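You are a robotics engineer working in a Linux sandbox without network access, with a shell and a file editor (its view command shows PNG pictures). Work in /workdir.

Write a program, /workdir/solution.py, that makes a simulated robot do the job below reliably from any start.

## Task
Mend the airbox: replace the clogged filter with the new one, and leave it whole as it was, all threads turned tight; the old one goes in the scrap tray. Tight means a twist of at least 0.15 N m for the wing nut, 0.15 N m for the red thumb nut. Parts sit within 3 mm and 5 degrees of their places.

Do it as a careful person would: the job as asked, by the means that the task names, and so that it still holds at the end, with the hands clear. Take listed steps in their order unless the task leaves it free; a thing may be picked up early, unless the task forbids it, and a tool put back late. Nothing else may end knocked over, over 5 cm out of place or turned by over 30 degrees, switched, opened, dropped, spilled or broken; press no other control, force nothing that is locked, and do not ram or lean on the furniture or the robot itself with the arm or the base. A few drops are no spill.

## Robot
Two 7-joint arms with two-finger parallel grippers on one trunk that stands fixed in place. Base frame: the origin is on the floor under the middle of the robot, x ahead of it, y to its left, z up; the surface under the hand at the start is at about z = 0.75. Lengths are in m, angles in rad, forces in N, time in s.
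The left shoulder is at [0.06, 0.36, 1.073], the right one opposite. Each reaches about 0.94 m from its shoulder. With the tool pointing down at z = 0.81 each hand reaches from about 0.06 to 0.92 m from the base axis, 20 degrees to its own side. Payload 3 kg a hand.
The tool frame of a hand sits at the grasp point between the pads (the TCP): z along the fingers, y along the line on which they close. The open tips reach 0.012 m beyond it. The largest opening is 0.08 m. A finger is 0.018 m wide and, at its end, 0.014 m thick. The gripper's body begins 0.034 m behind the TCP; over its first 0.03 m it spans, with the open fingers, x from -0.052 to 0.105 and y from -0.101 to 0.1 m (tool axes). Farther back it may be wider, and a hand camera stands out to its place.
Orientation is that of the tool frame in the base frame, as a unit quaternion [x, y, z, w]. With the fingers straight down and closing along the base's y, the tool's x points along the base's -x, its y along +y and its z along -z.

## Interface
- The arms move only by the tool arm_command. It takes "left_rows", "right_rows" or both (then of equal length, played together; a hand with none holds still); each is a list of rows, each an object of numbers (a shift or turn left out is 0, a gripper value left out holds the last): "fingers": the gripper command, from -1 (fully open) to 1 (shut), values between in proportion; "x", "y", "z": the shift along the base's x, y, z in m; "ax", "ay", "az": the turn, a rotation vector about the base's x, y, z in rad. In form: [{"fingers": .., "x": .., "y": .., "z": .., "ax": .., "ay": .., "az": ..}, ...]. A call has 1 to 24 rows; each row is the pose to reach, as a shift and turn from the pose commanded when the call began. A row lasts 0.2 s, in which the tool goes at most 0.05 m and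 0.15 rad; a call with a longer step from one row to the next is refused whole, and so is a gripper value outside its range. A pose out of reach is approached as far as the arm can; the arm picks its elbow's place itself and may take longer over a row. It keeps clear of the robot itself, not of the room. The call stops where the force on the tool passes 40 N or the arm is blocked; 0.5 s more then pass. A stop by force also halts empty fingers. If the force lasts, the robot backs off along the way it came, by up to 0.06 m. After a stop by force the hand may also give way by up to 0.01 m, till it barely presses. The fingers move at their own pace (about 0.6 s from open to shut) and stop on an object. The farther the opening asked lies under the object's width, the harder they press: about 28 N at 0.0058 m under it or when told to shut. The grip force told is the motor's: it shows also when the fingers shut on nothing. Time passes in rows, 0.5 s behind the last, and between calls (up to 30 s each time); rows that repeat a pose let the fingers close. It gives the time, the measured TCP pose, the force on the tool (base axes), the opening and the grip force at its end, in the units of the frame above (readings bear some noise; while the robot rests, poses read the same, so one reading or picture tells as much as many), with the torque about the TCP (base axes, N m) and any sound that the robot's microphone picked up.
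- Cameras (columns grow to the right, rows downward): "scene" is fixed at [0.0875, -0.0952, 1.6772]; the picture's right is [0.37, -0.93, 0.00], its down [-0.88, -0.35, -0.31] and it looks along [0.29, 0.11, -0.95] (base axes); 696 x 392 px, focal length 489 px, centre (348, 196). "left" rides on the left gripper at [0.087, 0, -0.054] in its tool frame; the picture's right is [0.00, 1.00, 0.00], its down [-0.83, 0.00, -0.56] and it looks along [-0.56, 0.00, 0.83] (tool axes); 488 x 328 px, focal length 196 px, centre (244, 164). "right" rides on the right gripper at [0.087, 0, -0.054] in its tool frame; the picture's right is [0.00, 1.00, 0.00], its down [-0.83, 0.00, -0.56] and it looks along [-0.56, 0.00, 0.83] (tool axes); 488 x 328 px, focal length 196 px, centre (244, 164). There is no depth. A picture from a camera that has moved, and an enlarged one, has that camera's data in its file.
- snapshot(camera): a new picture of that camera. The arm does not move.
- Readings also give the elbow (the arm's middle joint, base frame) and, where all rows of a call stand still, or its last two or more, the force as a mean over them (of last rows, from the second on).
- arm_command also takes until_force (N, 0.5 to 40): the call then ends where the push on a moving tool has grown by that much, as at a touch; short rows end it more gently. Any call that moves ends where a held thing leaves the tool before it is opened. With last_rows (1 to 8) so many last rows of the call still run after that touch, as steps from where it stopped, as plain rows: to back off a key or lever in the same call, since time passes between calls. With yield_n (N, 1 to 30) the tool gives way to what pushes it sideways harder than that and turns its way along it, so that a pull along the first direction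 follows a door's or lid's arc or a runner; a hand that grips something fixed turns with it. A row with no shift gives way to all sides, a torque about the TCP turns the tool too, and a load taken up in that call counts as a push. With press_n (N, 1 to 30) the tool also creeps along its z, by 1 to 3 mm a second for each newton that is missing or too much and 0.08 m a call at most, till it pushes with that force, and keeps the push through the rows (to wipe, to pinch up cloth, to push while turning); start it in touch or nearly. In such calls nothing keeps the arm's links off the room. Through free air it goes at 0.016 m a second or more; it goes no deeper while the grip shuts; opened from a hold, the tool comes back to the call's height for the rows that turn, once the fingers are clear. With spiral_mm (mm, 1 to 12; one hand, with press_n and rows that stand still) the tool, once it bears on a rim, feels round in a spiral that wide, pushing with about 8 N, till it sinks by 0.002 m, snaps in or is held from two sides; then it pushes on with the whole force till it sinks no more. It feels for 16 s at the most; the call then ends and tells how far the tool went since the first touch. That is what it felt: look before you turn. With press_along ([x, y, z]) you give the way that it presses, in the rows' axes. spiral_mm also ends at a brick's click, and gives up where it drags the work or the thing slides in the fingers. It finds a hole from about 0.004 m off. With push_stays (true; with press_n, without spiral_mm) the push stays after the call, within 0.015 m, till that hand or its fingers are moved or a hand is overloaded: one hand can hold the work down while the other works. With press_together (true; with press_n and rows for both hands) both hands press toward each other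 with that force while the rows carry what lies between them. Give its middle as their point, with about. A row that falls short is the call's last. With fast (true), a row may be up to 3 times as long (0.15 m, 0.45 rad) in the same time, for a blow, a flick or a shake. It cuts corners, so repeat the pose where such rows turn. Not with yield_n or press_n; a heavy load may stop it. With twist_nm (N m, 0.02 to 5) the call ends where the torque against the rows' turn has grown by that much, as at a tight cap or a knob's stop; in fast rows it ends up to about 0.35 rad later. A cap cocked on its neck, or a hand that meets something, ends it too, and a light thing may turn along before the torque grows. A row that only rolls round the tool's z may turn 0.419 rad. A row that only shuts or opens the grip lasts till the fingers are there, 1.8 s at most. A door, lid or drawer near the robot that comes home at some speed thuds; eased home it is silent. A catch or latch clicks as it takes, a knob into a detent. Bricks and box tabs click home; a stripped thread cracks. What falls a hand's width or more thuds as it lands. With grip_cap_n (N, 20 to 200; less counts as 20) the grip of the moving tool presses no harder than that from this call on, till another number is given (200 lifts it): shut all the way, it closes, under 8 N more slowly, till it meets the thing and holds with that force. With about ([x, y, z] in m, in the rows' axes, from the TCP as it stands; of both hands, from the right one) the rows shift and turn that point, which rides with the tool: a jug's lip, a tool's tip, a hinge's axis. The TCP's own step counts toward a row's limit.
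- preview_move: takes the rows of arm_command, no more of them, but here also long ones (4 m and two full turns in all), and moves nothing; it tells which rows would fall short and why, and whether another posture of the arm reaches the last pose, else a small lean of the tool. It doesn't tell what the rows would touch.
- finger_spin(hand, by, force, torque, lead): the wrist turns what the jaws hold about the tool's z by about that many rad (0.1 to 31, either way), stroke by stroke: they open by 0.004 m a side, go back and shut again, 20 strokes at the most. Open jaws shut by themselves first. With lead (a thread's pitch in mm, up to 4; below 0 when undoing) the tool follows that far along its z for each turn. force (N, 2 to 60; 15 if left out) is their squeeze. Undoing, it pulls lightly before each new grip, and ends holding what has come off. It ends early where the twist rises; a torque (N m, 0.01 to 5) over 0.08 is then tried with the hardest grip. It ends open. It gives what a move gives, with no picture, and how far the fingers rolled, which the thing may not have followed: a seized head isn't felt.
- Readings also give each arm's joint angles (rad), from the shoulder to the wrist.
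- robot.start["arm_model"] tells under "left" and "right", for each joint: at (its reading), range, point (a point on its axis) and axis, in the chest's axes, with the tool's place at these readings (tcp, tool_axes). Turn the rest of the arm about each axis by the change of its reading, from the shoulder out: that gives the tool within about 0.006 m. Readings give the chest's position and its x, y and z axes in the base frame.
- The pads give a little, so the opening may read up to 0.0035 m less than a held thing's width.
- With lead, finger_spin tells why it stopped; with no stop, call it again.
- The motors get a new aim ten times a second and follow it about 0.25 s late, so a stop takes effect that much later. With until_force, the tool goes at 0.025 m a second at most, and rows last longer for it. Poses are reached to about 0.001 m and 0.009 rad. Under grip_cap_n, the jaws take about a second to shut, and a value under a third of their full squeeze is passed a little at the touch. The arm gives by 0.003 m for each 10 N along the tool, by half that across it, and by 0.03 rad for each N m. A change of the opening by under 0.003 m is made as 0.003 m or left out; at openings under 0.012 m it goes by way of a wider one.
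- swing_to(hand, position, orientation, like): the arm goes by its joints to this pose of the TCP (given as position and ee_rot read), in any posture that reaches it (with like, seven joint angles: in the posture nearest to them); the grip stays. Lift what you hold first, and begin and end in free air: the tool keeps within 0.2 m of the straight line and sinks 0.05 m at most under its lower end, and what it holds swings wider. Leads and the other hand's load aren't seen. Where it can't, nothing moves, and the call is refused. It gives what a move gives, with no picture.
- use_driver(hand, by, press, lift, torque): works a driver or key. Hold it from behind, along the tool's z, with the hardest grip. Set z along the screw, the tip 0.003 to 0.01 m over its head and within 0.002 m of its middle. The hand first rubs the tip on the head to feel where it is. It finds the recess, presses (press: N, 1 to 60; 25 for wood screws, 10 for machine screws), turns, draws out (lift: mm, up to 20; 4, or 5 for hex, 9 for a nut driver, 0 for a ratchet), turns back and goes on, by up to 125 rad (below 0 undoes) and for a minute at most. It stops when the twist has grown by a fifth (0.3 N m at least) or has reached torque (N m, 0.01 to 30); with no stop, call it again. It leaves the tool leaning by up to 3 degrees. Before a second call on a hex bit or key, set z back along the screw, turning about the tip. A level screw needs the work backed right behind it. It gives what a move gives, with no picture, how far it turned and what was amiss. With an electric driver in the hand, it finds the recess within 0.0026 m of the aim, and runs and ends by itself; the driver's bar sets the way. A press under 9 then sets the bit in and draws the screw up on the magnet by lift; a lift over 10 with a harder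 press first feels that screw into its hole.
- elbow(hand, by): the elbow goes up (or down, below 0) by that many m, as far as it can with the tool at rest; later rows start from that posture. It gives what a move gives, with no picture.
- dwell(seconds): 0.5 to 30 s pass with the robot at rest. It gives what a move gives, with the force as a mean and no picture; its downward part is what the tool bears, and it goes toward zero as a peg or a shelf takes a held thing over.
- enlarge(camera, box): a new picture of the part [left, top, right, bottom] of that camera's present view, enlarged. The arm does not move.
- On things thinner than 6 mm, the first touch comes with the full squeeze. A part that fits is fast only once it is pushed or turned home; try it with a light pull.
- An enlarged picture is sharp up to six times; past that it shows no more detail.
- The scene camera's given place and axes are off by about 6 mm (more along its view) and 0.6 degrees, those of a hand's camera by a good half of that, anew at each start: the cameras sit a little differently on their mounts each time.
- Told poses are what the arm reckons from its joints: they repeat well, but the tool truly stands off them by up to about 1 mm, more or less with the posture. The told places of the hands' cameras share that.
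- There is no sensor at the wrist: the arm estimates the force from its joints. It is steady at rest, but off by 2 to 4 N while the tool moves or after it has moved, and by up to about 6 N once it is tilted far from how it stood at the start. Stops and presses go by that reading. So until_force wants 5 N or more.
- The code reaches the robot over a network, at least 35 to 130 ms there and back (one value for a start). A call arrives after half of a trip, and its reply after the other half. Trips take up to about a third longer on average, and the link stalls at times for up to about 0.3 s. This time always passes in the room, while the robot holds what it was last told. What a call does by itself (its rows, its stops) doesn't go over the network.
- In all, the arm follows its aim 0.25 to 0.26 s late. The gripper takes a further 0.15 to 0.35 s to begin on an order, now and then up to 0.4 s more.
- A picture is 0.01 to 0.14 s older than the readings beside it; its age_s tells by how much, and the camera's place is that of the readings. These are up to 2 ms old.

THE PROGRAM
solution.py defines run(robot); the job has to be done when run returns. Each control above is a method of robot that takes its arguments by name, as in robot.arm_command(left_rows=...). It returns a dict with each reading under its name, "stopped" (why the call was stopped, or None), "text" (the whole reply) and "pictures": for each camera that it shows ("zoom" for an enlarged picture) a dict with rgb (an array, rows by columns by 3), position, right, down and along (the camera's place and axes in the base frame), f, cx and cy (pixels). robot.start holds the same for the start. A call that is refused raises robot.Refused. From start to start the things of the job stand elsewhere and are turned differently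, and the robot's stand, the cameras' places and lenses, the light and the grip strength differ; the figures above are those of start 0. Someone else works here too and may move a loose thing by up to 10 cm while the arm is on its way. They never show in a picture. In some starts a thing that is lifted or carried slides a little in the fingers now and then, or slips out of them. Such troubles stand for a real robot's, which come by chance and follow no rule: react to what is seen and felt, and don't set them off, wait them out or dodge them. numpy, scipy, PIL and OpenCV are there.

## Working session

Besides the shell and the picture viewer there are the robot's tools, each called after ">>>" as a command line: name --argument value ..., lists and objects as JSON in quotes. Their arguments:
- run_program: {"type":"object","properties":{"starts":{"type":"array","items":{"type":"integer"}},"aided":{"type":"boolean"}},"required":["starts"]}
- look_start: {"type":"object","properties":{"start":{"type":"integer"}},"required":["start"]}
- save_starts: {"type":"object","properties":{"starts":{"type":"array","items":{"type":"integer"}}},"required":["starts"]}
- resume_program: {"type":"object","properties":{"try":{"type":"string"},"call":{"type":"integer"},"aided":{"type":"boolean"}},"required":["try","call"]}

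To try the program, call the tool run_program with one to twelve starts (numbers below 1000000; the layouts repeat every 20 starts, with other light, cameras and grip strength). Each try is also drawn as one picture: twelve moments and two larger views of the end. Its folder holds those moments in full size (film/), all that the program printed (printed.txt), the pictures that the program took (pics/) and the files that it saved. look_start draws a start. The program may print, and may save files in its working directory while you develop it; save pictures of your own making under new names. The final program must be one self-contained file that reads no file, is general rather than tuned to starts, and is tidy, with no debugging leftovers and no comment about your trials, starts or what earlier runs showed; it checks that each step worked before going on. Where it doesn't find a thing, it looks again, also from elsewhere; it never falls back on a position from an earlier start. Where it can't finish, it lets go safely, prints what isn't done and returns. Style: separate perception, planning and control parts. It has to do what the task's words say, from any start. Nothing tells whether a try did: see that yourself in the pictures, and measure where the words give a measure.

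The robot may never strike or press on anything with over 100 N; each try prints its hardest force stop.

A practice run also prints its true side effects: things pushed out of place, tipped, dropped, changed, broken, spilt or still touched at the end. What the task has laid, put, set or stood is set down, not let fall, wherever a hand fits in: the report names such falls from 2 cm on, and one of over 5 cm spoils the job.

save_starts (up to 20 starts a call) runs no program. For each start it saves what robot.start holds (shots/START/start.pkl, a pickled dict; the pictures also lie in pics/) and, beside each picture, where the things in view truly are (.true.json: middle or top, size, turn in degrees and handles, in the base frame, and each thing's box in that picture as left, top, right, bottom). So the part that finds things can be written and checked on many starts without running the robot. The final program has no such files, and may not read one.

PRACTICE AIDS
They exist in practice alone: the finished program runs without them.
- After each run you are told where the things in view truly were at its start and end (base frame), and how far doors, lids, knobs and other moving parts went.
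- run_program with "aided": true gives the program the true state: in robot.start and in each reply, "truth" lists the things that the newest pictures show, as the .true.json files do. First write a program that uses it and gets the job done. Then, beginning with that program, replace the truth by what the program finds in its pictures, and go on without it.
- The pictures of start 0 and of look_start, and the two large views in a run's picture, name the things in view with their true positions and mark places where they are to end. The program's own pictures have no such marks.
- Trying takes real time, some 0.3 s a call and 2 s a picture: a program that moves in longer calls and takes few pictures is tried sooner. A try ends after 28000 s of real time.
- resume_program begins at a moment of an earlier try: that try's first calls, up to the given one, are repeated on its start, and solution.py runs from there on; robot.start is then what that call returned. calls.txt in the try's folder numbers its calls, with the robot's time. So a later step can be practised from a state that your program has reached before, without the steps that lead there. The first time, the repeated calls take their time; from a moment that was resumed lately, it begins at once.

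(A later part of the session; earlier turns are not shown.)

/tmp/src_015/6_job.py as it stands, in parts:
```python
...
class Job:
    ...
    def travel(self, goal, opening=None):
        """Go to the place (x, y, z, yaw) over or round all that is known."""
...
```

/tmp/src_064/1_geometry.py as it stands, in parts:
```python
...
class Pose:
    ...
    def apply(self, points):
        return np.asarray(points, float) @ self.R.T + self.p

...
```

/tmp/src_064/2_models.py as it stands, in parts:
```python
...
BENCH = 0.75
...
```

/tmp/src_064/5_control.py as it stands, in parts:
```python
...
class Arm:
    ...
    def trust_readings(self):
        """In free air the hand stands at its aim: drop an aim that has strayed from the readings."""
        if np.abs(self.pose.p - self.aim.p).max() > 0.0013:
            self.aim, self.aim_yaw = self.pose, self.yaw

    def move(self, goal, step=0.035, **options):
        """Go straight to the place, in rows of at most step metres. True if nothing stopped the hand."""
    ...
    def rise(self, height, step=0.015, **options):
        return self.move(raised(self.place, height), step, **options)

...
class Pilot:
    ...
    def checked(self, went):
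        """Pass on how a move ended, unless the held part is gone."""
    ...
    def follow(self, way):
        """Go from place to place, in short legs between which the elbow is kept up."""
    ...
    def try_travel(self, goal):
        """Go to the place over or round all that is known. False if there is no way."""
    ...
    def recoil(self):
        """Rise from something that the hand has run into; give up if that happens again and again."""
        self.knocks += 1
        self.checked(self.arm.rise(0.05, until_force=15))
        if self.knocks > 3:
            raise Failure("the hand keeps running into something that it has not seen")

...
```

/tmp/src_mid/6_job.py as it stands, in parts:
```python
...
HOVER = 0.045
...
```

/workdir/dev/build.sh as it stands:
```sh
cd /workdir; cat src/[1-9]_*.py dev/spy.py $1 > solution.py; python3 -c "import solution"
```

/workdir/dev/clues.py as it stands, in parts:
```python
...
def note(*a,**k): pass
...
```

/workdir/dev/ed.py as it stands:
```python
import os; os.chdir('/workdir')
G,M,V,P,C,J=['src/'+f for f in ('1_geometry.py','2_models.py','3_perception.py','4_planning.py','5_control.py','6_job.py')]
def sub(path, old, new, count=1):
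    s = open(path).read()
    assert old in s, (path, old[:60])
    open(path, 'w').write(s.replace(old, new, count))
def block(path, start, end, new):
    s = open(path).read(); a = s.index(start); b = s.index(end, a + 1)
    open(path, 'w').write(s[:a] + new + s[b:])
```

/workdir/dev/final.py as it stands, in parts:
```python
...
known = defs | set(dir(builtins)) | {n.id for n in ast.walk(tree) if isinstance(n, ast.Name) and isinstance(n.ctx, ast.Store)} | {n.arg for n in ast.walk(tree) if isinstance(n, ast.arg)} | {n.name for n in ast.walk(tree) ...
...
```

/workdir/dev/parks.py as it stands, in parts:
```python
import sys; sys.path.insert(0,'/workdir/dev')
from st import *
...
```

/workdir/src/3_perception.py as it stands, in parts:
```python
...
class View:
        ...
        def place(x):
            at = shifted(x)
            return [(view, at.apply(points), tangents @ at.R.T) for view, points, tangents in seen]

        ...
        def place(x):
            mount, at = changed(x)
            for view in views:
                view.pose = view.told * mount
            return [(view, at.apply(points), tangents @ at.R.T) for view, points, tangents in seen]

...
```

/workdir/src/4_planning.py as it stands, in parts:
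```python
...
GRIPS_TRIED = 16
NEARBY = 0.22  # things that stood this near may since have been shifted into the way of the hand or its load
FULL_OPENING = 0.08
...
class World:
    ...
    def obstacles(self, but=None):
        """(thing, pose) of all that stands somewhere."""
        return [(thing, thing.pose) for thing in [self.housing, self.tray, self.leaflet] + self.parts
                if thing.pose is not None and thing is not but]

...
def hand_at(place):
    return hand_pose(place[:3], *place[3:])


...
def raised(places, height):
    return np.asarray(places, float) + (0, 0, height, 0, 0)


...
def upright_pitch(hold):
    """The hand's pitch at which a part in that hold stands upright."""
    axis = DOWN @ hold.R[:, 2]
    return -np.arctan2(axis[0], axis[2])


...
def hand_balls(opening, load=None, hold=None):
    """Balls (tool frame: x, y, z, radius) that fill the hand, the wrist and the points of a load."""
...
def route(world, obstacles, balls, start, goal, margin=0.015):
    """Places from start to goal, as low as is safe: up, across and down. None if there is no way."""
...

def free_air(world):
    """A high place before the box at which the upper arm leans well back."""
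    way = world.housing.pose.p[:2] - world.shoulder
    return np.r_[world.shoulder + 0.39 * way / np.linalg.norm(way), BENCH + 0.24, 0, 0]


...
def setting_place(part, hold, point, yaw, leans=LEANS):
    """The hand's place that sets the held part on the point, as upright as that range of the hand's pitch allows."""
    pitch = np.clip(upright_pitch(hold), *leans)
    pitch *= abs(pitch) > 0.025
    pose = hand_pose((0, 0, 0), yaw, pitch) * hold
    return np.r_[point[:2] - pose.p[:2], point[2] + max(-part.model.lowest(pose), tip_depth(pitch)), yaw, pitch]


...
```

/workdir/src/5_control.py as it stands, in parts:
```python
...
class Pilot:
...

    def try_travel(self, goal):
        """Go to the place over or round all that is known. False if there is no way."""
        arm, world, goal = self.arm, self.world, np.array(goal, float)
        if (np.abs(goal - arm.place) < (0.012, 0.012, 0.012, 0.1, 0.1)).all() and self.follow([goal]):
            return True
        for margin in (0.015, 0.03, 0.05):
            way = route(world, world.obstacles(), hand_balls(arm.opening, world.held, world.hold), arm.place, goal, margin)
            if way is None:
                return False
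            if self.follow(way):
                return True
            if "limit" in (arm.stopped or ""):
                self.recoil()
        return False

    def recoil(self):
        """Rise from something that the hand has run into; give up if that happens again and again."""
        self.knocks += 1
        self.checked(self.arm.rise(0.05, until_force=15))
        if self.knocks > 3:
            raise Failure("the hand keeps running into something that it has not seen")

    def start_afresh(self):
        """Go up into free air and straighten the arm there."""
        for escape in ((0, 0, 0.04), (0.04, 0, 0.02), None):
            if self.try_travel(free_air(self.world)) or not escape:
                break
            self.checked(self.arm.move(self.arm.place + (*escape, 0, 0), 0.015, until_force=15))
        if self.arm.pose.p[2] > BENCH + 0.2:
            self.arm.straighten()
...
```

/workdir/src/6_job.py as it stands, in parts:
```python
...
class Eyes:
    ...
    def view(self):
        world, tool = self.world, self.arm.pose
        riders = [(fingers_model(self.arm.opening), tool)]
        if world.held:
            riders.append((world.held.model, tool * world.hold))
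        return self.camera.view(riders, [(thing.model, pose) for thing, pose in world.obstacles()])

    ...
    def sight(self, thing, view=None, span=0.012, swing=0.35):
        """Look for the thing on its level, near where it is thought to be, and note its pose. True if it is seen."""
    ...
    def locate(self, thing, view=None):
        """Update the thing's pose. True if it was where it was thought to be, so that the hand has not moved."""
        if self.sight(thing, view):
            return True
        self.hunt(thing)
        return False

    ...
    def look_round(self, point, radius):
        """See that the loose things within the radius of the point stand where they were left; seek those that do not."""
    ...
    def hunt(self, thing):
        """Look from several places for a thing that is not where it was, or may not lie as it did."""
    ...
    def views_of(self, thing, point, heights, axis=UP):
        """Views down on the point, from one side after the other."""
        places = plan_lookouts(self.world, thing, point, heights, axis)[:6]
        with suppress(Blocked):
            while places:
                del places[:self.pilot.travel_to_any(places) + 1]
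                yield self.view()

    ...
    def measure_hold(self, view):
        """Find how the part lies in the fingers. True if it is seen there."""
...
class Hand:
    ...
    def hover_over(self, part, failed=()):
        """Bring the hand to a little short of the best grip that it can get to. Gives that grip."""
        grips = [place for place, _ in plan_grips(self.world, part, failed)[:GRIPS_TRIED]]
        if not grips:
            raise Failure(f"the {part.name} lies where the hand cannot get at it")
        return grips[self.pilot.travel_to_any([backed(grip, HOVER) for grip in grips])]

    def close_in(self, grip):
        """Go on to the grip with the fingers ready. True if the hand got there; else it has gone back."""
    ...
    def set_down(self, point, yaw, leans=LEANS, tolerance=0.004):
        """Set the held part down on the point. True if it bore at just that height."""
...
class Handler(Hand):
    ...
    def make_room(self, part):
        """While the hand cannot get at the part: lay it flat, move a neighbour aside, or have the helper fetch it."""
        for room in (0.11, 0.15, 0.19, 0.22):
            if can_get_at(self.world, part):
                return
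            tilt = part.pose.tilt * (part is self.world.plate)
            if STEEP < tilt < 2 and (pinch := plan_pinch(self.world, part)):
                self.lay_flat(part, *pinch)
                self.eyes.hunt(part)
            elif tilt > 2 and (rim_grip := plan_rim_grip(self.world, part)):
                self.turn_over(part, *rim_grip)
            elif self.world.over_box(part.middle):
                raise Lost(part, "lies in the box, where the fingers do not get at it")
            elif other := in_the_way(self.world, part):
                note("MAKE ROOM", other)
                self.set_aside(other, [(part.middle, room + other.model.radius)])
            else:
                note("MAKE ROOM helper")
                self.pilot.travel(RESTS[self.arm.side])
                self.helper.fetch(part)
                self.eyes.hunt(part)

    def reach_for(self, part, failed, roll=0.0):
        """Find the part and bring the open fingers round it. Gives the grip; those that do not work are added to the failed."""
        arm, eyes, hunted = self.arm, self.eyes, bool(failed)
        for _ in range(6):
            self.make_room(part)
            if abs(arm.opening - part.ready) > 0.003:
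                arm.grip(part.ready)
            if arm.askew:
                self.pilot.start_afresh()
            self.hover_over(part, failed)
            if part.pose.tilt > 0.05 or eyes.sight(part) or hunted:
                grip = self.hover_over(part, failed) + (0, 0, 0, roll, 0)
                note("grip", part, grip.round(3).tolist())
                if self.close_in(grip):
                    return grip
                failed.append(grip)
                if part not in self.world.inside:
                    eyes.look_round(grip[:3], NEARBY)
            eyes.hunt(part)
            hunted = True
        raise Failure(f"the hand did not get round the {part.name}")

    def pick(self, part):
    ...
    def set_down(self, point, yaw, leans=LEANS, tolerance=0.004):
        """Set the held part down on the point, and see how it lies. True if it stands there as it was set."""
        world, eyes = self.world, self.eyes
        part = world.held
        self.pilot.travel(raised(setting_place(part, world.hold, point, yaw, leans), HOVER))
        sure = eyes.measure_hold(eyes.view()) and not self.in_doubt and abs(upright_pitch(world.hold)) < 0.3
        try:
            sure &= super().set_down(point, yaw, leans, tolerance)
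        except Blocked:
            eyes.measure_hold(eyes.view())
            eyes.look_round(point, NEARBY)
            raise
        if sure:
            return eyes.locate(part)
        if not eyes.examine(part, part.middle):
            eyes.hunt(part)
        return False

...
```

```bash
cd /workdir && for s in 168 123 124 130; do echo "== $s"; awk '/^FALSIFY/{n=NR} {a[NR]=$0} END{for(i=n;i<=n+16&&i<=NR;i++) print a[i]}' runs/066_start$s/log.txt | cut -c1-190; done; for s in 120 121 122 125 127 129 138; do echo "== $s"; grep -E "^(FALSIFY|down|HUNT|SLIPPED|STEP)|STOP (force|.*limit)" runs/066_start$s/log.txt | awk '/^STEP/{st=$3} st<5 && !/^STEP/' | cut -c1-130; done
```

```text
== 168
FALSIFY c263 wing nut at [ 0.53 -0.37  0.75] meets new filter [ 0.57 -0.35  0.75] believed [ 0.65 -0.31  0.75] -0.014
  c264 t537 n9  p[0.5292, -0.3685, 0.8728] y0.01 F[-0.5, -0.4, 0.7] Mz-0.07 w0.0332 g31.2 q0.1,0.3  
  c265 t538 n3  p[0.5301, -0.368, 0.8204] y0.01 F[0.8, -2.2, 4.2] Mz0.11 w0.0332 g31.4 q0.3,0.2 STOP row 3 : force on tool passed its limit at 40 N (readings are 
  c266 t540 n4 {'until_force': 15} p[0.5303, -0.3685, 0.8704] y0.01 F[-0.3, -1.9, 0.5] Mz-0.06 w0.0332 g30.9 q0.1,0.3  
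  c267 t541 n1  p[0.5293, -0.3679, 0.8699] y0.01 F[-0.1, -2.3, 0.3] Mz-0.01 w0.0332 g31.2 q0.1,0.3  
  c268 t543 n3  p[0.5294, -0.3673, 0.8202] y-0.00 F[-0.1, -1.4, 1.9] Mz0.07 w0.0332 g30.9 q0.3,0.2 STOP row 3 : force on tool passed its limit at 40 N (readings are 
  c269 t545 n4 {'until_force': 15} p[0.5297, -0.3681, 0.8704] y-0.00 F[-0.6, -1.4, 1.0] Mz-0.14 w0.0332 g30.7 q0.1,0.2  
  c270 t546 n3  p[0.5301, -0.368, 0.8203] y-0.00 F[-2.1, -1.3, 1.6] Mz0.03 w0.0332 g30.7 q0.3,0.2 STOP row 3 : force on tool passed its limit at 40 N (readings are 
  c271 t549 n4 {'until_force': 15} p[0.5297, -0.3685, 0.8704] y-0.00 F[-1.0, -1.3, 0.6] Mz-0.14 w0.0332 g31.0 q0.1,0.2  
  c272 t550 n4  p[0.5292, -0.3686, 0.9892] y-0.00 F[-0.5, 0.0, -1.6] Mz0.02 w0.0332 g31.3 q-0.1,0.2  
  c273 t552 n8  p[0.3986, -0.1686, 0.9896] y-0.00 F[-0.7, -1.0, 0.0] Mz0.09 w0.0332 g31.3 q-0.4,0.5  
  c274 t554 n0 {'hand': 'right', 'by': 0.3} p[0.3988, -0.1685, 0.9894] y-0.00 F[0.1, -1.7, -0.1] Mz0.0 w0.0332 g30.9 q-0.4,0.3  
  c275 t555 n0 {'hand': 'right', 'position': [0.39938570546466684, -0.16786113634599997, 0.99], 'like': [0.5151481218021918, 0.0, 0.0, 2.681, 0.0, 0.836, 0.5151481218021918], 'orientation': 
straightened c275 [ 0.5  -0.37  0.01  2.69  0.01  0.82  0.51]
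  c276 t557 n8  p[0.5297, -0.3689, 0.9904] y-0.00 F[0.1, -1.2, 0.9] Mz-0.04 w0.0332 g31.2 q-0.1,-0.3  
  c277 t559 n7  p[0.5294, -0.3663, 0.8204] y0.01 F[-0.4, -0.9, 1.7] Mz0.15 w0.0332 g31.2 q0.3,-0.2 STOP row 7 : force on tool passed its limit at 40 N (readings are 
  c278 t562 n4 {'until_force': 15} p[0.5292, -0.3671, 0.8714] y0.01 F[-0.1, -2.0, -1.0] Mz-0.14 w0.0332 g30.9 q0.1,-0.3  
== 123
FALSIFY c74 right thumb nut at [ 0.43 -0.14  0.75] meets new filter [ 0.42 -0.17  0.75] believed [ 0.4  -0.26  0.75] -0.028
  c75 t146 n8  p[0.3907, -0.0884, 0.8711] y1.02 F[-0.1, 0.2, 0.2] Mz0.12 w0.0229 g39.8 q0.1,0.9  
  c76 t148 n8  p[0.4298, -0.142, 0.8714] y2.09 F[0.5, 0.4, -0.2] Mz-0.09 w0.0229 g40.0 q0.1,1.0  
  c77 t150 n3  p[0.4307, -0.1401, 0.8206] y2.09 F[-1.0, 0.6, 2.4] Mz-0.01 w0.0229 g40.4 q0.3,0.8 STOP row 3 : force on tool passed its limit at 40 N (readings are 
  c78 t152 n4 {'until_force': 15} p[0.4304, -0.1407, 0.8697] y2.09 F[-0.1, -0.4, -0.3] Mz-0.01 w0.0229 g40.4 q0.1,1.0  
  c79 t153 n1  p[0.4296, -0.1424, 0.8695] y2.09 F[-0.1, 0.3, -0.2] Mz0.01 w0.0229 g40.0 q0.1,1.0  
  c80 t154 n2  p[0.4298, -0.1416, 0.8204] y2.09 F[-0.6, 1.5, 5.1] Mz0.09 w0.0229 g39.9 q0.3,0.8 STOP row 2 : force on tool passed its limit at 41 N (readings are 
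  c81 t157 n4 {'until_force': 15} p[0.4288, -0.1416, 0.8694] y2.09 F[0.5, 0.5, -0.4] Mz-0.02 w0.0229 g40.0 q0.1,1.0  
  c82 t158 n1  p[0.429, -0.1417, 0.8699] y2.09 F[0.4, 0.7, -0.4] Mz-0.03 w0.0229 g40.0 q0.1,1.0  
  c83 t159 n2  p[0.4303, -0.1412, 0.8203] y2.09 F[-0.1, 0.5, 3.9] Mz-0.15 w0.0229 g40.1 q0.3,0.8 STOP row 2 : force on tool passed its limit at 64 N (readings are 
  c84 t162 n4 {'until_force': 15} p[0.4295, -0.1414, 0.8695] y2.09 F[0.2, 0.6, 0.7] Mz-0.08 w0.0229 g40.0 q0.1,1.0  
  c85 t163 n4  p[0.4293, -0.1407, 0.9895] y2.09 F[-0.1, 0.1, -0.7] Mz-0.04 w0.0229 g40.3 q-0.4,0.9  
  c86 t165 n0 {'hand': 'right', 'by': 0.3} p[0.4294, -0.1411, 0.9896] y2.09 F[-0.5, 0.6, -0.6] Mz0.0 w0.0229 g39.9 q-0.2,0.3  
  c87 t167 n8  p[0.3592, -0.0927, 0.9896] y1.05 F[0.8, -0.1, -0.2] Mz-0.07 w0.0229 g40.0 q-0.4,0.5  
  c88 t168 n0 {'hand': 'right', 'by': 0.3} p[0.3593, -0.0928, 0.9895] y1.05 F[0.6, -0.1, -0.1] Mz-0.05 w0.0229 g39.9 q-0.4,0.5  
  c89 t170 n8  p[0.289, -0.0447, 0.9892] y0.01 F[1.3, -0.3, 0.4] Mz0.06 w0.0229 g40.3 q-0.5,0.8  
  c90 t172 n0 {'hand': 'right', 'by': 0.3} p[0.289, -0.0446, 0.9895] y-0.00 F[0.9, 0.1, 0.8] Mz0.02 w0.0229 g40.0 q-0.4,0.3  
== 124
FALSIFY c187 cover at [ 0.58 -0.31  0.75] meets new filter [ 0.58 -0.18  0.75] believed [ 0.5  -0.15  0.75] -0.008
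  c188 t362 n3  p[0.5784, -0.3139, 0.8699] y-0.52 F[0.0, -0.6, -1.3] Mz-0.03 w0.0546 g30.3 q0.3,-0.3  
  c189 t363 n2  p[0.5796, -0.3137, 0.8252] y-0.52 F[0.4, 0.0, 0.2] Mz0.04 w0.0542 g30.0 q0.4,-0.2 STOP row 2 : force on tool passed its limit at 40 N (readings are 
  c190 t366 n4 {'until_force': 15} p[0.5793, -0.3135, 0.8748] y-0.52 F[0.3, -0.4, -2.3] Mz-0.03 w0.0542 g30.2 q0.3,-0.3  
  c191 t369 n20 {'until_force': 7} p[0.5796, -0.3137, 0.8251] y-0.52 F[0.4, 0.0, -0.2] Mz-0.01 w0.0542 g30.1 q0.4,-0.2 STOP row 12 : force on tool changed by as much as was asked; comm 
  c192 t370 n1  p[0.5796, -0.3138, 0.8253] y-0.52 F[-0.2, -0.5, 0.4] Mz-0.01 w0.0738 g0.0 q0.4,-0.2  
  c193 t371 n4  p[0.5794, -0.3138, 0.8698] y-0.52 F[3.7, -0.3, -1.4] Mz0.01 w0.0742 g0.1 q0.3,-0.2  
  c194 t373 n7  p[0.5794, -0.3139, 1.0548] y-0.52 F[1.6, 0.0, 0.2] Mz0.03 w0.0742 g0.0 q-0.1,-0.3  
  c195 t375 n7  p[0.5788, -0.3135, 1.2404] y-0.52 F[0.7, 1.1, 0.9] Mz0.04 w0.0742 g0.0 q-0.1,-0.2  
  c196 t377 n5  p[0.4499, -0.3, 1.2399] y0.00 F[1.9, 0.7, -0.2] Mz0.01 w0.0742 g0.0 q-0.5,-0.2  
== 130
FALSIFY c216 cover at [ 0.38 -0.26  0.75] meets new filter [ 0.37 -0.13  0.75] believed [ 0.32 -0.07  0.75] -0.008
  c217 t378 n2  p[0.3822, -0.2587, 0.8721] y-0.00 F[-1.2, -1.2, -0.4] Mz-0.01 w0.0541 g32.8 q-0.2,-0.1  
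  c218 t379 n2  p[0.3859, -0.256, 0.824] y-0.00 F[-2.0, -4.7, 24.1] Mz-0.09 w0.0538 g32.5 q0.0,-0.1  
hold c220 cover at[0.3852, -0.2554, 0.8076] yaw2.4 err[ 0.1   0.34 -0.45] tyaw3.0 tilt1 0.6849 p[ 0.75  0.33 16.46] r[-0.   -0.22 -2.6 ]
  c221 t380 n1  p[0.3851, -0.2562, 0.8242] y-0.00 F[4.4, -0.5, 22.9] Mz-0.26 w0.0538 g32.7 q0.0,-0.1  
  c222 t381 n1  p[0.385, -0.257, 0.8242] y0.00 F[-1.1, -0.8, -0.1] Mz0.04 w0.0538 g32.6 q0.0,-0.1 STOP row 1 : force on tool passed its limit at 40 N (readings are 
  c223 t384 n4 {'until_force': 15} p[0.3852, -0.2559, 0.8742] y0.00 F[-1.7, -3.4, -0.7] Mz-0.07 w0.0538 g33.0 q-0.2,-0.1  
  c224 t387 n20 {'until_force': 7} p[0.3858, -0.2568, 0.8241] y0.01 F[2.0, -4.3, 2.7] Mz0.02 w0.0538 g32.7 q0.0,-0.1 STOP row 12 : force on tool changed by as much as was asked; comm 
  c225 t388 n1  p[0.3851, -0.2563, 0.8247] y-0.00 F[0.6, -3.8, 0.0] Mz0.04 w0.0739 g0.3 q0.0,-0.1  
  c226 t390 n4  p[0.3847, -0.2566, 0.8689] y-0.00 F[1.5, -5.3, 0.6] Mz0.06 w0.0739 g0.1 q-0.2,-0.1  
  c227 t392 n7  p[0.3849, -0.2568, 1.0549] y-0.00 F[0.2, -2.9, -0.2] Mz0.0 w0.0739 g0.0 q-0.6,-0.1  
  c228 t393 n7  p[0.385, -0.2566, 1.24] y-0.00 F[-0.3, -1.2, -0.5] Mz-0.14 w0.0739 g0.1 q-0.7,-0.0  
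  c229 t395 n3  p[0.4492, -0.2998, 1.2398] y-0.01 F[-0.7, -2.6, 2.0] Mz0.05 w0.0739 g0.0 q-0.5,-0.1  
== 120
down c87 right thumb nut 0.0000 [0.52, 0.073, 0.766, -0.002, 0.0] 0.0043
down c153 left thumb nut -0.0014 [0.503, -0.228, 0.766, -0.006, 0.0] 0.0051
FALSIFY c178 cover at [ 0.41 -0.36  0.75] meets new filter [ 0.35 -0.28  0.75] believed [ 0.34 -0.21  0.75] -0.008
down c188 cover 0.0292 [0.415, -0.362, 0.8, -0.519, -0.188] 0.0137
HUNT c197 new filter
down c221 cover -0.0045 [0.488, 0.163, 0.828, 0.524, 0.0] 0.7354
FALSIFY c252 cover at [0.37 0.21 0.75] meets scrap tray [0.35 0.14 0.75] believed [0.32 0.04 0.75] -0.006
down c262 cover 0.0289 [0.37, 0.207, 0.8, 1.572, -0.0] 0.0057
HUNT c272 scrap tray
down c283 cover -0.0013 [0.46, -0.392, 0.77, -0.265, -0.0] 0.0048
down c367 wing nut -0.0007 [0.564, 0.193, 0.765, -0.52, 0.0] 0.0039
== 121
FALSIFY c74 right thumb nut at [0.32 0.15 0.75] meets scrap tray [0.41 0.19 0.75] believed [0.41 0.26 0.75] -0.005
down c83 right thumb nut 0.0002 [0.325, 0.15, 0.766, 1.052, -0.0] 0.0010
down c144 left thumb nut 0.0004 [0.4, -0.42, 0.766, 1.562, -0.0] 0.0043
HUNT c153 scrap tray
FALSIFY c176 cover at [ 0.51 -0.29  0.75] meets new filter [ 0.39 -0.3   0.75] believed [ 0.32 -0.26  0.75] -0.008
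down c187 cover 0.0293 [0.507, -0.286, 0.8, -0.524, -0.185] 0.0102
HUNT c197 new filter
down c220 cover -0.0052 [0.579, -0.256, 0.774, 1.047, -0.58] 0.0995
FALSIFY c293 wing nut at [ 0.57 -0.23  0.75] meets cover [ 0.58 -0.26  0.75] believed [ 0.6  -0.35  0.75] -0.017
  c301 t606 n8 {'until_force': 7} p[0.5646, -0.2259, 0.795] y1.05 F[0.1, 0.2, -0.6] Mz-0.01 w0.0331 g34.8 q0.4,0.1 STOP row 4 : fo
down c301 wing nut 0.0288 [0.565, -0.226, 0.795, 1.047, -0.0] 0.0007
HUNT c307 cover
down c338 wing nut -0.0001 [0.295, 0.224, 0.766, -0.002, 0.0] 0.0051
== 122
down c88 right thumb nut 0.0001 [0.584, 0.072, 0.768, 0.0, 0.0] 0.0063
down c149 left thumb nut 0.0003 [0.403, -0.305, 0.766, 1.568, 0.0] 0.0022
FALSIFY c176 cover at [ 0.55 -0.33  0.75] meets new filter [ 0.51 -0.42  0.75] believed [ 0.52 -0.5   0.75] -0.008
HUNT c193 new filter
down c209 cover -0.0005 [0.373, -0.483, 0.775, 0.261, -0.0] 0.0806
down c276 wing nut 0.0009 [0.554, 0.147, 0.766, 0.004, 0.0] 0.0087
== 125
FALSIFY c76 right thumb nut at [0.44 0.21 0.75] meets scrap tray [0.5  0.16 0.75] believed [0.55 0.2  0.75] -0.007
down c88 right thumb nut 0.0294 [0.443, 0.211, 0.796, 0.002, 0.0] 0.0063
HUNT c96 scrap tray
down c107 right thumb nut -0.0002 [0.593, -0.36, 0.766, 2.094, -0.0] 0.0062
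SLIPPED c165 left thumb nut [0.46 0.27 0.81] T([0.459, 0.27, 0.759], -140.0, 0) H([0.487, -0.031], -92.0)
HUNT c167 left thumb nut
FALSIFY c209 cover at [ 0.67 -0.22  0.75] meets new filter [ 0.57 -0.24  0.75] believed [ 0.49 -0.2   0.75] -0.009
  c216 t390 n1  p[0.6711, -0.2244, 0.8217] y1.31 F[-1.3, 0.9, 4.4] Mz-0.1 w0.0542 g43.9 q0.6,-0.1 STOP row 1 : force on tool passe
  c227 t408 n1  p[0.6703, -0.2257, 0.823] y1.31 F[-0.3, -0.9, 3.2] Mz-0.13 w0.0545 g44.2 q0.6,-0.2 STOP row 1 : force on tool pass
HUNT c237 new filter
down c255 cover -0.0000 [0.46, -0.406, 0.77, 0.004, -0.12] 0.0018
FALSIFY c315 wing nut at [0.56 0.2  0.75] meets scrap tray [0.5  0.16 0.75] believed [0.44 0.24 0.75] -0.008
down c323 wing nut 0.0289 [0.562, 0.197, 0.796, -0.006, -0.0] 0.0020
HUNT c333 scrap tray
SLIPPED c340 wing nut [ 0.46 -0.26  0.84] T([0.458, -0.255, 0.758], -91.0, 0) H([0.486, -0.03], -91.0)
HUNT c342 wing nut
== 127
down c84 right thumb nut 0.0004 [0.36, 0.218, 0.766, 0.0, 0.0] 0.0043
down c146 left thumb nut 0.0000 [0.404, -0.367, 0.766, 1.569, 0.0] 0.0062
FALSIFY c172 cover at [ 0.51 -0.25  0.75] meets new filter [ 0.38 -0.25  0.75] believed [ 0.35 -0.18  0.75] -0.008
down c184 cover 0.0365 [0.508, -0.247, 0.807, -0.778, -0.205] 0.0036
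HUNT c195 new filter
down c218 cover -0.0004 [0.57, -0.2, 0.802, 1.57, -0.297] 0.4099
down c296 wing nut 0.0002 [0.568, 0.188, 0.765, -0.0, 0.0] 0.0026
== 129
FALSIFY c74 right thumb nut at [0.43 0.26 0.75] meets scrap tray [0.36 0.26 0.75] believed [0.33 0.2  0.75] -0.008
down c86 right thumb nut 0.0301 [0.429, 0.263, 0.796, -0.002, 0.0] 0.0022
HUNT c92 scrap tray
down c102 right thumb nut 0.0004 [0.504, -0.218, 0.765, -0.002, -0.0] 0.0038
down c163 left thumb nut -0.0002 [0.278, 0.202, 0.766, 0.522, 0.0] 0.0022
down c199 cover -0.0003 [0.52, 0.188, 0.77, -0.263, 0.0] 0.0037
down c264 wing nut -0.0005 [0.502, -0.294, 0.766, 1.047, 0.0] 0.0066
== 138
down c86 right thumb nut 0.0002 [0.57, -0.189, 0.766, -0.006, -0.0] 0.0000
down c148 left thumb nut -0.0002 [0.405, -0.37, 0.767, 1.052, 0.0] 0.0044
FALSIFY c178 cover at [ 0.38 -0.23  0.75] meets new filter [ 0.45 -0.26  0.75] believed [ 0.52 -0.28  0.75] -0.008
down c188 cover 0.0390 [0.376, -0.235, 0.809, -0.008, 0.339] 0.0118
HUNT c202 new filter
down c231 cover -0.0002 [0.359, 0.276, 0.801, 0.26, 0.44] 0.4118
down c278 cover -0.0009 [0.344, 0.246, 0.769, 0.004, -0.0] 0.0062
FALSIFY c347 wing nut at [0.45 0.25 0.75] meets scrap tray [0.5  0.28 0.75] believed [0.55 0.21 0.75] -0.006
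down c355 wing nut 0.0266 [0.449, 0.246, 0.792, 0.004, -0.0] 0.0021
HUNT c365 scrap tray
down c375 wing nut 0.0006 [0.374, -0.174, 0.766, 1.562, 0.0] 0.0082
```

```bash
cd /workdir && cat runs/0{56,62,66}_start*/log.txt | grep -o "STOP .*" | sed -E 's/[0-9]+(\.[0-9]+)?/N/g' | cut -c1-75 | sort | uniq -c | sort -rn | head -12
cat > /tmp/e3.py <<'E'
import sys; sys.path.insert(0,'/workdir/dev')
from ed import *
block(C, '''    def try_travel(self, goal):''', '''    def recoil(self):''', '''    def try_travel(self, goal):
        """Go to the place over or round all that is known. False if there is no way."""
        arm, world, goal = self.arm, self.world, np.array(goal, float)
        if (np.abs(goal - arm.place) < (0.012, 0.012, 0.012, 0.1, 0.1)).all() and self.follow([goal]):
            return True
        for margin in (0.015, 0.03, 0.05):
            balls = hand_balls(arm.opening, world.held, world.hold)
            way = route(world, world.obstacles(), balls, arm.place, goal, margin)
            if way is None:
                return False
            by_feel = min(depth_among_things(balls, goal), way[-2][2] - goal[2])
            if self.follow(way[:-1] + [raised(goal, by_feel)]) and (by_feel < 0.001 or self.feel_down_to(goal)):
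                return True
            if "limit" in (arm.stopped or ""):
                self.recoil()
        return False

    def feel_down_to(self, goal):
        """Sink gently to the place. A touch on the way shows that something stands there."""
        arm = self.arm
        if self.checked(arm.move(goal, 0.005, until_force=10)):
            arm.trust_readings()
            return True
        if "force" in (arm.stopped or ""):
            self.checked(arm.rise(0.03))
            raise Blocked
        return False

''')
sub(P, '''def free_air(world):''', '''def depth_among_things(balls, place):
    """How far the hand at the place, or its load, reaches down to where a loose thing that was shifted may stand."""
    return max(BENCH + OVER_ALL - (hand_at(place).apply(balls[:, :3])[:, 2] - balls[:, 3]).min(), 0.0)


def free_air(world):''')
sub(P, '''NEARBY = ''', '''OVER_ALL = 0.066  # the height that clears any loose thing on the bench
NEARBY = ''')
block(J, '''        self.pilot.travel(raised(setting_place(part, world.hold, point, yaw, leans), HOVER))
        sure =''', '''        if sure:
            return eyes.locate(part)''', '''        try:
            self.pilot.travel(raised(setting_place(part, world.hold, point, yaw, leans), HOVER))
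            pitch = upright_pitch(world.hold)
            sure = eyes.measure_hold(eyes.view()) and not self.in_doubt and abs(upright_pitch(world.hold)) < 0.3
            if part is world.cover and abs(upright_pitch(world.hold) - pitch) > 0.15:  # its edge has met something
                raise Blocked
            sure &= super().set_down(point, yaw, leans, tolerance)
        except Blocked:
            eyes.measure_hold(eyes.view())
            eyes.look_round(point, NEARBY)
            raise
''')
block(J, '''            self.hover_over(part, failed)
            if part.pose.tilt > 0.05''', '''            eyes.hunt(part)
            hunted = True''', '''            try:
                self.hover_over(part, failed)
                if part.pose.tilt > 0.05 or eyes.sight(part) or hunted:
                    grip = self.hover_over(part, failed) + (0, 0, 0, roll, 0)
                    note("grip", part, grip.round(3).tolist())
                    if self.close_in(grip):
                        return grip
                    failed.append(grip)
                    raise Blocked
            except Blocked:
                if part not in self.world.inside:
                    eyes.look_round(part.middle, NEARBY)
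''')
E
python3 /tmp/e3.py && python3 dev/final.py && grep -n "def reach_for" -A27 src/6_job.py
```

```text
    468 STOP row N : force on tool changed by as much as was asked; comma 
     41 STOP row N : force on tool passed its limit at N N (readings are 
     15 STOP row N : held thing left tool; commanded pose is now measured 
      7 STOP row N : force on tool changed by as much as was asked; comm 
      2 STOP row N : it sank and bears again, or is held from two sides;  
      2 STOP row N : held thing left tool; commanded pose is now measured thud
unused in no_handicap {'pose'}
unused in any_grips {'world'}
unused in flanks {'eye'}
never used: []
undefined: []
2672 lines; longest 128
464:    def reach_for(self, part, failed, roll=0.0):
465-        """Find the part and bring the open fingers round it. Gives the grip; those that do not work are added to the failed."""
466-        arm, eyes, hunted = self.arm, self.eyes, bool(failed)
467-        for _ in range(6):
468-            self.make_room(part)
469-            if abs(arm.opening - part.ready) > 0.003:
470-                arm.grip(part.ready)
471-            if arm.askew:
472-                self.pilot.start_afresh()
473-            try:
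474-                self.hover_over(part, failed)
475-                if part.pose.tilt > 0.05 or eyes.sight(part) or hunted:
476-                    grip = self.hover_over(part, failed) + (0, 0, 0, roll, 0)
477-                    note("grip", part, grip.round(3).tolist())
478-                    if self.close_in(grip):
479-                        return grip
480-                    failed.append(grip)
481-                    raise Blocked
482-            except Blocked:
483-                if part not in self.world.inside:
484-                    eyes.look_round(part.middle, NEARBY)
485-            eyes.hunt(part)
486-            hunted = True
487-        raise Failure(f"the hand did not get round the {part.name}")
488-
489-    def pick(self, part):
490-        failed = []
491-        for _ in range(4):
```

```bash
cd /workdir && cat > /tmp/e4.py <<'E'
import sys; sys.path.insert(0,'/workdir/dev')
from ed import *
sub(J, '''            try:
                self.hover_over(part, failed)
                if part.pose.tilt''', '''            with suppress(Blocked):
                self.hover_over(part, failed)
                if part.pose.tilt''')
sub(J, '''                    raise Blocked
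            except Blocked:
                if part not in self.world.inside:
                    eyes.look_round(part.middle, NEARBY)
            eyes.hunt(part)
''', '''            eyes.hunt(part)
            if part not in self.world.inside:
                eyes.look_round(part.middle, NEARBY)
''')
E
python3 /tmp/e4.py && python3 dev/final.py && sh dev/build.sh dev/x_moved.py
```

```text
unused in no_handicap {'pose'}
unused in any_grips {'world'}
unused in flanks {'eye'}
never used: []
undefined: []
2670 lines; longest 128
```

>>> run_program --starts '[168,120,121,123,124,125,126,127,130,131,135,138]' --aided true

```text
start 168: the program ran to its end; ended at 1302 s after 856 calls; force stops 0; side effects: none; picture: runs/067_start168/film.png
truly, at the start (base frame, m): air filter housing middle [0.501, -0.119, 0.795], turned -100.0 degrees; new filter middle [0.567, -0.348, 0.779], turned -44.0 degrees; housing cover middle [0.487, -0.116, 0.836], turned -100.0 degrees; red thumb nut middle [0.501, -0.038, 0.833], turned -100.0 degrees; red thumb nut middle [0.474, -0.195, 0.833], turned -100.0 degrees; scrap tray top [0.48, 0.136, 0.754], turned -76.0 degrees; scrap tray middle [0.48, 0.136, 0.765], turned -76.0 degrees; airbox leaflet middle [0.781, -0.191, 0.883], turned -87.0 degrees
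truly, at the end (base frame, m): air filter housing middle [0.501, -0.117, 0.795], turned -91.0 degrees; housing cover middle [0.486, -0.117, 0.836], turned -91.0 degrees; red thumb nut middle [0.488, -0.037, 0.833], turned 52.0 degrees; red thumb nut middle [0.485, -0.197, 0.833], turned 26.0 degrees; clogged filter middle [0.479, 0.137, 0.783], turned -90.0 degrees; scrap tray top [0.481, 0.137, 0.754], turned -76.0 degrees
Looking for the scrap tray.
Looking for the scrap tray.
Looking for the new filter.
The wing nut bears 0.31 N m.
The right thumb nut bears 0.21 N m.
The left thumb nut bears 0.24 N m.
The airbox is mended.
cpu 104

start 120: the program ran to its end; ended at 1247 s after 798 calls; force stops 0; side effects: none; picture: runs/067_start120/film.png
truly, at the start (base frame, m): air filter housing middle [0.377, -0.069, 0.795], turned -103.0 degrees; new filter middle [0.349, -0.277, 0.779], turned -87.0 degrees; housing cover middle [0.364, -0.065, 0.836], turned -103.0 degrees; red thumb nut middle [0.382, 0.012, 0.833], turned -103.0 degrees; red thumb nut middle [0.345, -0.143, 0.833], turned -103.0 degrees; scrap tray top [0.348, 0.138, 0.754], turned -95.0 degrees; airbox leaflet middle [0.647, -0.074, 0.883], turned -96.0 degrees; scrap tray middle [0.348, 0.138, 0.765], turned -95.0 degrees
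truly, at the end (base frame, m): air filter housing middle [0.375, -0.067, 0.795], turned -103.0 degrees; new filter middle [0.361, -0.063, 0.783], turned -24.0 degrees; housing cover middle [0.361, -0.064, 0.836], turned -104.0 degrees; red thumb nut middle [0.379, 0.014, 0.833], turned 108.0 degrees; red thumb nut middle [0.342, -0.142, 0.833], turned 104.0 degrees; clogged filter middle [0.348, 0.138, 0.783], turned -90.0 degrees; scrap tray top [0.348, 0.138, 0.754], turned -95.0 degrees
Looking for the new filter.
The wing nut bears 0.27 N m.
The right thumb nut bears 0.27 N m.
The left thumb nut bears 0.31 N m.
The airbox is mended.
cpu 99

start 121: the program ran to its end; ended at 1289 s after 858 calls; force stops 0; side effects: none; picture: runs/067_start121/film.png
truly, at the start (base frame, m): air filter housing middle [0.394, -0.065, 0.795], turned -104.0 degrees; new filter middle [0.385, -0.295, 0.779], turned -45.0 degrees; housing cover middle [0.38, -0.062, 0.836], turned -104.0 degrees; red thumb nut middle [0.4, 0.016, 0.833], turned -104.0 degrees; red thumb nut middle [0.361, -0.14, 0.833], turned -104.0 degrees; scrap tray top [0.413, 0.193, 0.754], turned -81.0 degrees; airbox leaflet middle [0.656, 0.054, 0.883], turned -86.0 degrees; scrap tray middle [0.413, 0.193, 0.765], turned -81.0 degrees
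truly, at the end (base frame, m): air filter housing middle [0.396, -0.069, 0.795], turned -105.0 degrees; housing cover middle [0.383, -0.065, 0.836], turned -105.0 degrees; red thumb nut middle [0.403, 0.012, 0.833], turned -165.0 degrees; red thumb nut middle [0.362, -0.142, 0.833], turned 147.0 degrees; clogged filter middle [0.419, 0.194, 0.783], turned -90.0 degrees; scrap tray top [0.419, 0.193, 0.754], turned -79.0 degrees
Looking for the scrap tray.
Looking for the new filter.
Looking for the new filter.
The wing nut bears 0.28 N m.
The right thumb nut bears 0.24 N m.
The left thumb nut bears 0.25 N m.
The airbox is mended.
cpu 87

start 123: the program ran to its end; ended at 1832 s after 1138 calls; force stops 0; side effects: none; picture: runs/067_start123/film.png
truly, at the start (base frame, m): air filter housing middle [0.369, 0.045, 0.795], turned -92.0 degrees; new filter middle [0.424, -0.173, 0.779], turned 11.0 degrees; housing cover middle [0.355, 0.045, 0.836], turned -92.0 degrees; red thumb nut middle [0.358, 0.125, 0.833], turned -92.0 degrees; red thumb nut middle [0.352, -0.034, 0.833], turned -92.0 degrees; scrap tray top [0.381, 0.297, 0.754], turned -100.0 degrees; scrap tray middle [0.381, 0.297, 0.765], turned -100.0 degrees; airbox leaflet middle [0.6, 0.126, 0.883], turned -83.0 degrees
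truly, at the end (base frame, m): air filter housing middle [0.365, 0.043, 0.795], turned -95.0 degrees; housing cover middle [0.351, 0.045, 0.836], turned -95.0 degrees; red thumb nut middle [0.357, 0.124, 0.833], turned 108.0 degrees; red thumb nut middle [0.344, -0.036, 0.833], turned 93.0 degrees; clogged filter middle [0.38, 0.297, 0.783], turned -90.0 degrees; scrap tray top [0.382, 0.298, 0.754], turned -100.0 degrees
Looking for the scrap tray.
Looking for the scrap tray.
Looking for the new filter.
Looking for the left thumb nut.
Looking for the wing nut.
Looking for the end plate.
The wing nut bears 0.28 N m.
The right thumb nut bears 0.39 N m.
The left thumb nut bears 0.42 N m.
The airbox is mended.
cpu 302

start 124: the program ran to its end; ended at 1315 s after 855 calls; force stops 1, the hardest at 40 N; side effects: none; picture: runs/067_start124/film.png
truly, at the start (base frame, m): air filter housing middle [0.531, 0.0, 0.795], turned -102.0 degrees; new filter middle [0.561, -0.269, 0.779], turned 127.0 degrees; housing cover middle [0.517, 0.003, 0.836], turned -102.0 degrees; red thumb nut middle [0.534, 0.081, 0.833], turned -102.0 degrees; red thumb nut middle [0.5, -0.075, 0.833], turned -102.0 degrees; scrap tray top [0.535, 0.227, 0.754], turned -123.0 degrees; scrap tray middle [0.535, 0.227, 0.765], turned -123.0 degrees; airbox leaflet middle [0.816, -0.068, 0.883], turned -85.0 degrees
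truly, at the end (base frame, m): air filter housing middle [0.534, -0.004, 0.795], turned -105.0 degrees; housing cover middle [0.52, 0.0, 0.836], turned -105.0 degrees; red thumb nut middle [0.541, 0.076, 0.833], turned 104.0 degrees; red thumb nut middle [0.5, -0.078, 0.833], turned 127.0 degrees; clogged filter middle [0.534, 0.227, 0.783], turned -90.0 degrees; scrap tray top [0.535, 0.227, 0.754], turned -123.0 degrees
Looking for the new filter.
Looking for the new filter.
Looking for the right thumb nut.
The wing nut bears 0.33 N m.
The right thumb nut bears 0.20 N m.
The left thumb nut bears 0.23 N m.
The airbox is mended.
cpu 110

start 125: the program ran to its end; ended at 1266 s after 768 calls; force stops 0; side effects: none; picture: runs/067_start125/film.png
truly, at the start (base frame, m): air filter housing middle [0.486, -0.03, 0.795], turned -93.0 degrees; new filter middle [0.572, -0.237, 0.779], turned -133.0 degrees; housing cover middle [0.472, -0.03, 0.836], turned -93.0 degrees; red thumb nut middle [0.476, 0.05, 0.833], turned -93.0 degrees; red thumb nut middle [0.468, -0.11, 0.833], turned -93.0 degrees; scrap tray top [0.502, 0.164, 0.754], turned -84.0 degrees; scrap tray middle [0.502, 0.164, 0.765], turned -84.0 degrees; airbox leaflet middle [0.701, 0.099, 0.883], turned -93.0 degrees
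truly, at the end (base frame, m): air filter housing middle [0.483, -0.029, 0.795], turned -92.0 degrees; new filter middle [0.47, -0.029, 0.783], turned -42.0 degrees; housing cover middle [0.469, -0.028, 0.836], turned -92.0 degrees; red thumb nut middle [0.472, 0.051, 0.833], turned -108.0 degrees; red thumb nut middle [0.466, -0.109, 0.833], turned -127.0 degrees; clogged filter middle [0.503, 0.163, 0.783], turned -90.0 degrees; scrap tray top [0.502, 0.164, 0.754], turned -84.0 degrees
Looking for the new filter.
The wing nut bears 0.28 N m.
The right thumb nut bears 0.27 N m.
The left thumb nut bears 0.29 N m.
The airbox is mended.
cpu 107

start 126: the program ran to its end; ended at 1275 s after 801 calls; force stops 0; side effects: none; picture: runs/067_start126/film.png
truly, at the start (base frame, m): air filter housing middle [0.358, -0.081, 0.795], turned -100.0 degrees; new filter middle [0.355, -0.277, 0.779], turned -106.0 degrees; housing cover middle [0.344, -0.079, 0.836], turned -100.0 degrees; red thumb nut middle [0.359, 0.0, 0.833], turned -100.0 degrees; red thumb nut middle [0.33, -0.157, 0.833], turned -100.0 degrees; airbox leaflet middle [0.607, -0.136, 0.883], turned -93.0 degrees; scrap tray middle [0.391, 0.166, 0.765], turned -86.0 degrees
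truly, at the end (base frame, m): air filter housing middle [0.362, -0.082, 0.795], turned -101.0 degrees; housing cover middle [0.349, -0.079, 0.836], turned -101.0 degrees; red thumb nut middle [0.364, -0.001, 0.833], turned 175.0 degrees; red thumb nut middle [0.333, -0.158, 0.833], turned 106.0 degrees; clogged filter middle [0.392, 0.165, 0.783], turned -90.0 degrees; scrap tray top [0.391, 0.166, 0.754], turned -86.0 degrees
Looking for the new filter.
The wing nut bears 0.28 N m.
The right thumb nut bears 0.30 N m.
The left thumb nut bears 0.22 N m.
The airbox is mended.
cpu 77

start 127: the program ran to its end; ended at 1522 s after 962 calls; force stops 0; side effects: none; picture: runs/067_start127/film.png
truly, at the start (base frame, m): air filter housing middle [0.445, -0.007, 0.795], turned -70.0 degrees; new filter middle [0.383, -0.252, 0.779], turned 170.0 degrees; housing cover middle [0.431, -0.012, 0.836], turned -70.0 degrees; red thumb nut middle [0.405, 0.064, 0.833], turned -70.0 degrees; red thumb nut middle [0.458, -0.087, 0.833], turned -70.0 degrees; scrap tray top [0.474, 0.258, 0.754], turned -92.0 degrees; airbox leaflet middle [0.689, 0.116, 0.883], turned -92.0 degrees; scrap tray middle [0.474, 0.258, 0.765], turned -92.0 degrees
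truly, at the end (base frame, m): air filter housing middle [0.446, -0.005, 0.795], turned -71.0 degrees; housing cover middle [0.433, -0.009, 0.836], turned -71.0 degrees; red thumb nut middle [0.407, 0.067, 0.833], turned -138.0 degrees; red thumb nut middle [0.458, -0.085, 0.833], turned -5.0 degrees; clogged filter middle [0.475, 0.258, 0.783], turned -90.0 degrees; scrap tray top [0.474, 0.258, 0.754], turned -92.0 degrees
Looking for the right thumb nut.
Looking for the new filter.
Looking for the wing nut.
Looking for the wing nut.
The wing nut bears 0.28 N m.
The right thumb nut bears 0.20 N m.
The left thumb nut bears 0.29 N m.
The airbox is mended.
cpu 149

start 130: the program ran to its end; ended at 1231 s after 823 calls; force stops 0; side effects: none; picture: runs/067_start130/film.png
truly, at the start (base frame, m): air filter housing middle [0.374, -0.01, 0.795], turned -98.0 degrees; new filter middle [0.393, -0.202, 0.779], turned 155.0 degrees; housing cover middle [0.36, -0.009, 0.836], turned -98.0 degrees; red thumb nut middle [0.371, 0.071, 0.833], turned -98.0 degrees; red thumb nut middle [0.35, -0.088, 0.833], turned -98.0 degrees; scrap tray top [0.43, 0.308, 0.754], turned -99.0 degrees; scrap tray middle [0.43, 0.308, 0.765], turned -99.0 degrees; airbox leaflet middle [0.616, -0.027, 0.883], turned -91.0 degrees
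truly, at the end (base frame, m): air filter housing middle [0.369, -0.009, 0.795], turned -97.0 degrees; housing cover middle [0.355, -0.007, 0.836], turned -97.0 degrees; red thumb nut middle [0.365, 0.072, 0.833], turned 125.0 degrees; red thumb nut middle [0.345, -0.087, 0.833], turned -25.0 degrees; clogged filter middle [0.429, 0.308, 0.783], turned -90.0 degrees; scrap tray top [0.43, 0.308, 0.754], turned -99.0 degrees
Looking for the new filter.
The wing nut bears 0.33 N m.
The right thumb nut bears 0.22 N m.
The left thumb nut bears 0.26 N m.
The airbox is mended.
cpu 80

start 131: the program ran to its end; ended at 1582 s after 1039 calls; force stops 0; side effects: none; picture: runs/067_start131/film.png
truly, at the start (base frame, m): air filter housing middle [0.482, 0.052, 0.795], turned -90.0 degrees; new filter middle [0.55, -0.203, 0.779], turned -144.0 degrees; housing cover middle [0.468, 0.051, 0.836], turned -90.0 degrees; red thumb nut middle [0.467, 0.131, 0.833], turned -90.0 degrees; red thumb nut middle [0.468, -0.029, 0.833], turned -90.0 degrees; scrap tray top [0.447, 0.28, 0.754], turned -106.0 degrees; airbox leaflet middle [0.775, 0.01, 0.883], turned -102.0 degrees; scrap tray middle [0.447, 0.28, 0.765], turned -106.0 degrees
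truly, at the end (base frame, m): air filter housing middle [0.483, 0.05, 0.795], turned -89.0 degrees; new filter middle [0.468, 0.051, 0.783], turned -74.0 degrees; housing cover middle [0.469, 0.05, 0.836], turned -89.0 degrees; red thumb nut middle [0.468, 0.13, 0.833], turned 118.0 degrees; red thumb nut middle [0.47, -0.03, 0.833], turned -175.0 degrees; clogged filter middle [0.446, 0.279, 0.783], turned -90.0 degrees; scrap tray top [0.447, 0.28, 0.754], turned -106.0 degrees
Looking for the new filter.
Looking for the new filter.
The wing nut has slipped out of the fingers.
Looking for the wing nut.
The wing nut has slipped out of the fingers.
Looking for the wing nut.
The wing nut bears 0.29 N m.
The right thumb nut bears 0.30 N m.
The left thumb nut bears 0.28 N m.
The airbox is mended.
cpu 230

start 135: the program ran to its end; ended at 1309 s after 879 calls; force stops 0; side effects: none; picture: runs/067_start135/film.png
truly, at the start (base frame, m): air filter housing middle [0.521, -0.105, 0.795], turned -102.0 degrees; new filter middle [0.588, -0.399, 0.779], turned -149.0 degrees; housing cover middle [0.507, -0.102, 0.836], turned -102.0 degrees; red thumb nut middle [0.523, -0.024, 0.833], turned -102.0 degrees; red thumb nut middle [0.491, -0.181, 0.833], turned -102.0 degrees; scrap tray top [0.517, 0.111, 0.754], turned -109.0 degrees; scrap tray middle [0.517, 0.111, 0.765], turned -109.0 degrees
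truly, at the end (base frame, m): air filter housing middle [0.516, -0.107, 0.795], turned -100.0 degrees; housing cover middle [0.502, -0.105, 0.836], turned -101.0 degrees; red thumb nut middle [0.516, -0.026, 0.833], turned 136.0 degrees; red thumb nut middle [0.487, -0.183, 0.833], turned -72.0 degrees; clogged filter middle [0.515, 0.111, 0.783], turned -90.0 degrees; scrap tray top [0.517, 0.111, 0.754], turned -109.0 degrees
Looking for the new filter.
Looking for the scrap tray.
Looking for the new filter.
Looking for the new filter.
The wing nut bears 0.32 N m.
The right thumb nut bears 0.21 N m.
The left thumb nut bears 0.22 N m.
The airbox is mended.
cpu 92

start 138: the program ran to its end; ended at 1216 s after 805 calls; force stops 0; side effects: none; picture: runs/067_start138/film.png
truly, at the start (base frame, m): air filter housing middle [0.462, -0.004, 0.795], turned -93.0 degrees; new filter middle [0.447, -0.265, 0.779], turned 42.0 degrees; housing cover middle [0.448, -0.004, 0.836], turned -93.0 degrees; red thumb nut middle [0.452, 0.076, 0.833], turned -93.0 degrees; red thumb nut middle [0.443, -0.083, 0.833], turned -93.0 degrees; scrap tray top [0.503, 0.276, 0.754], turned -105.0 degrees; airbox leaflet middle [0.717, -0.009, 0.883], turned -94.0 degrees; scrap tray middle [0.503, 0.276, 0.765], turned -105.0 degrees
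truly, at the end (base frame, m): air filter housing middle [0.461, 0.001, 0.795], turned -93.0 degrees; housing cover middle [0.447, 0.002, 0.836], turned -93.0 degrees; red thumb nut middle [0.452, 0.082, 0.833], turned 177.0 degrees; red thumb nut middle [0.443, -0.078, 0.833], turned 114.0 degrees; clogged filter middle [0.503, 0.276, 0.783], turned -90.0 degrees; scrap tray top [0.503, 0.276, 0.754], turned -105.0 degrees
Looking for the new filter.
Looking for the scrap tray.
The wing nut bears 0.28 N m.
The right thumb nut bears 0.24 N m.
The left thumb nut bears 0.27 N m.
The airbox is mended.
cpu 69
```

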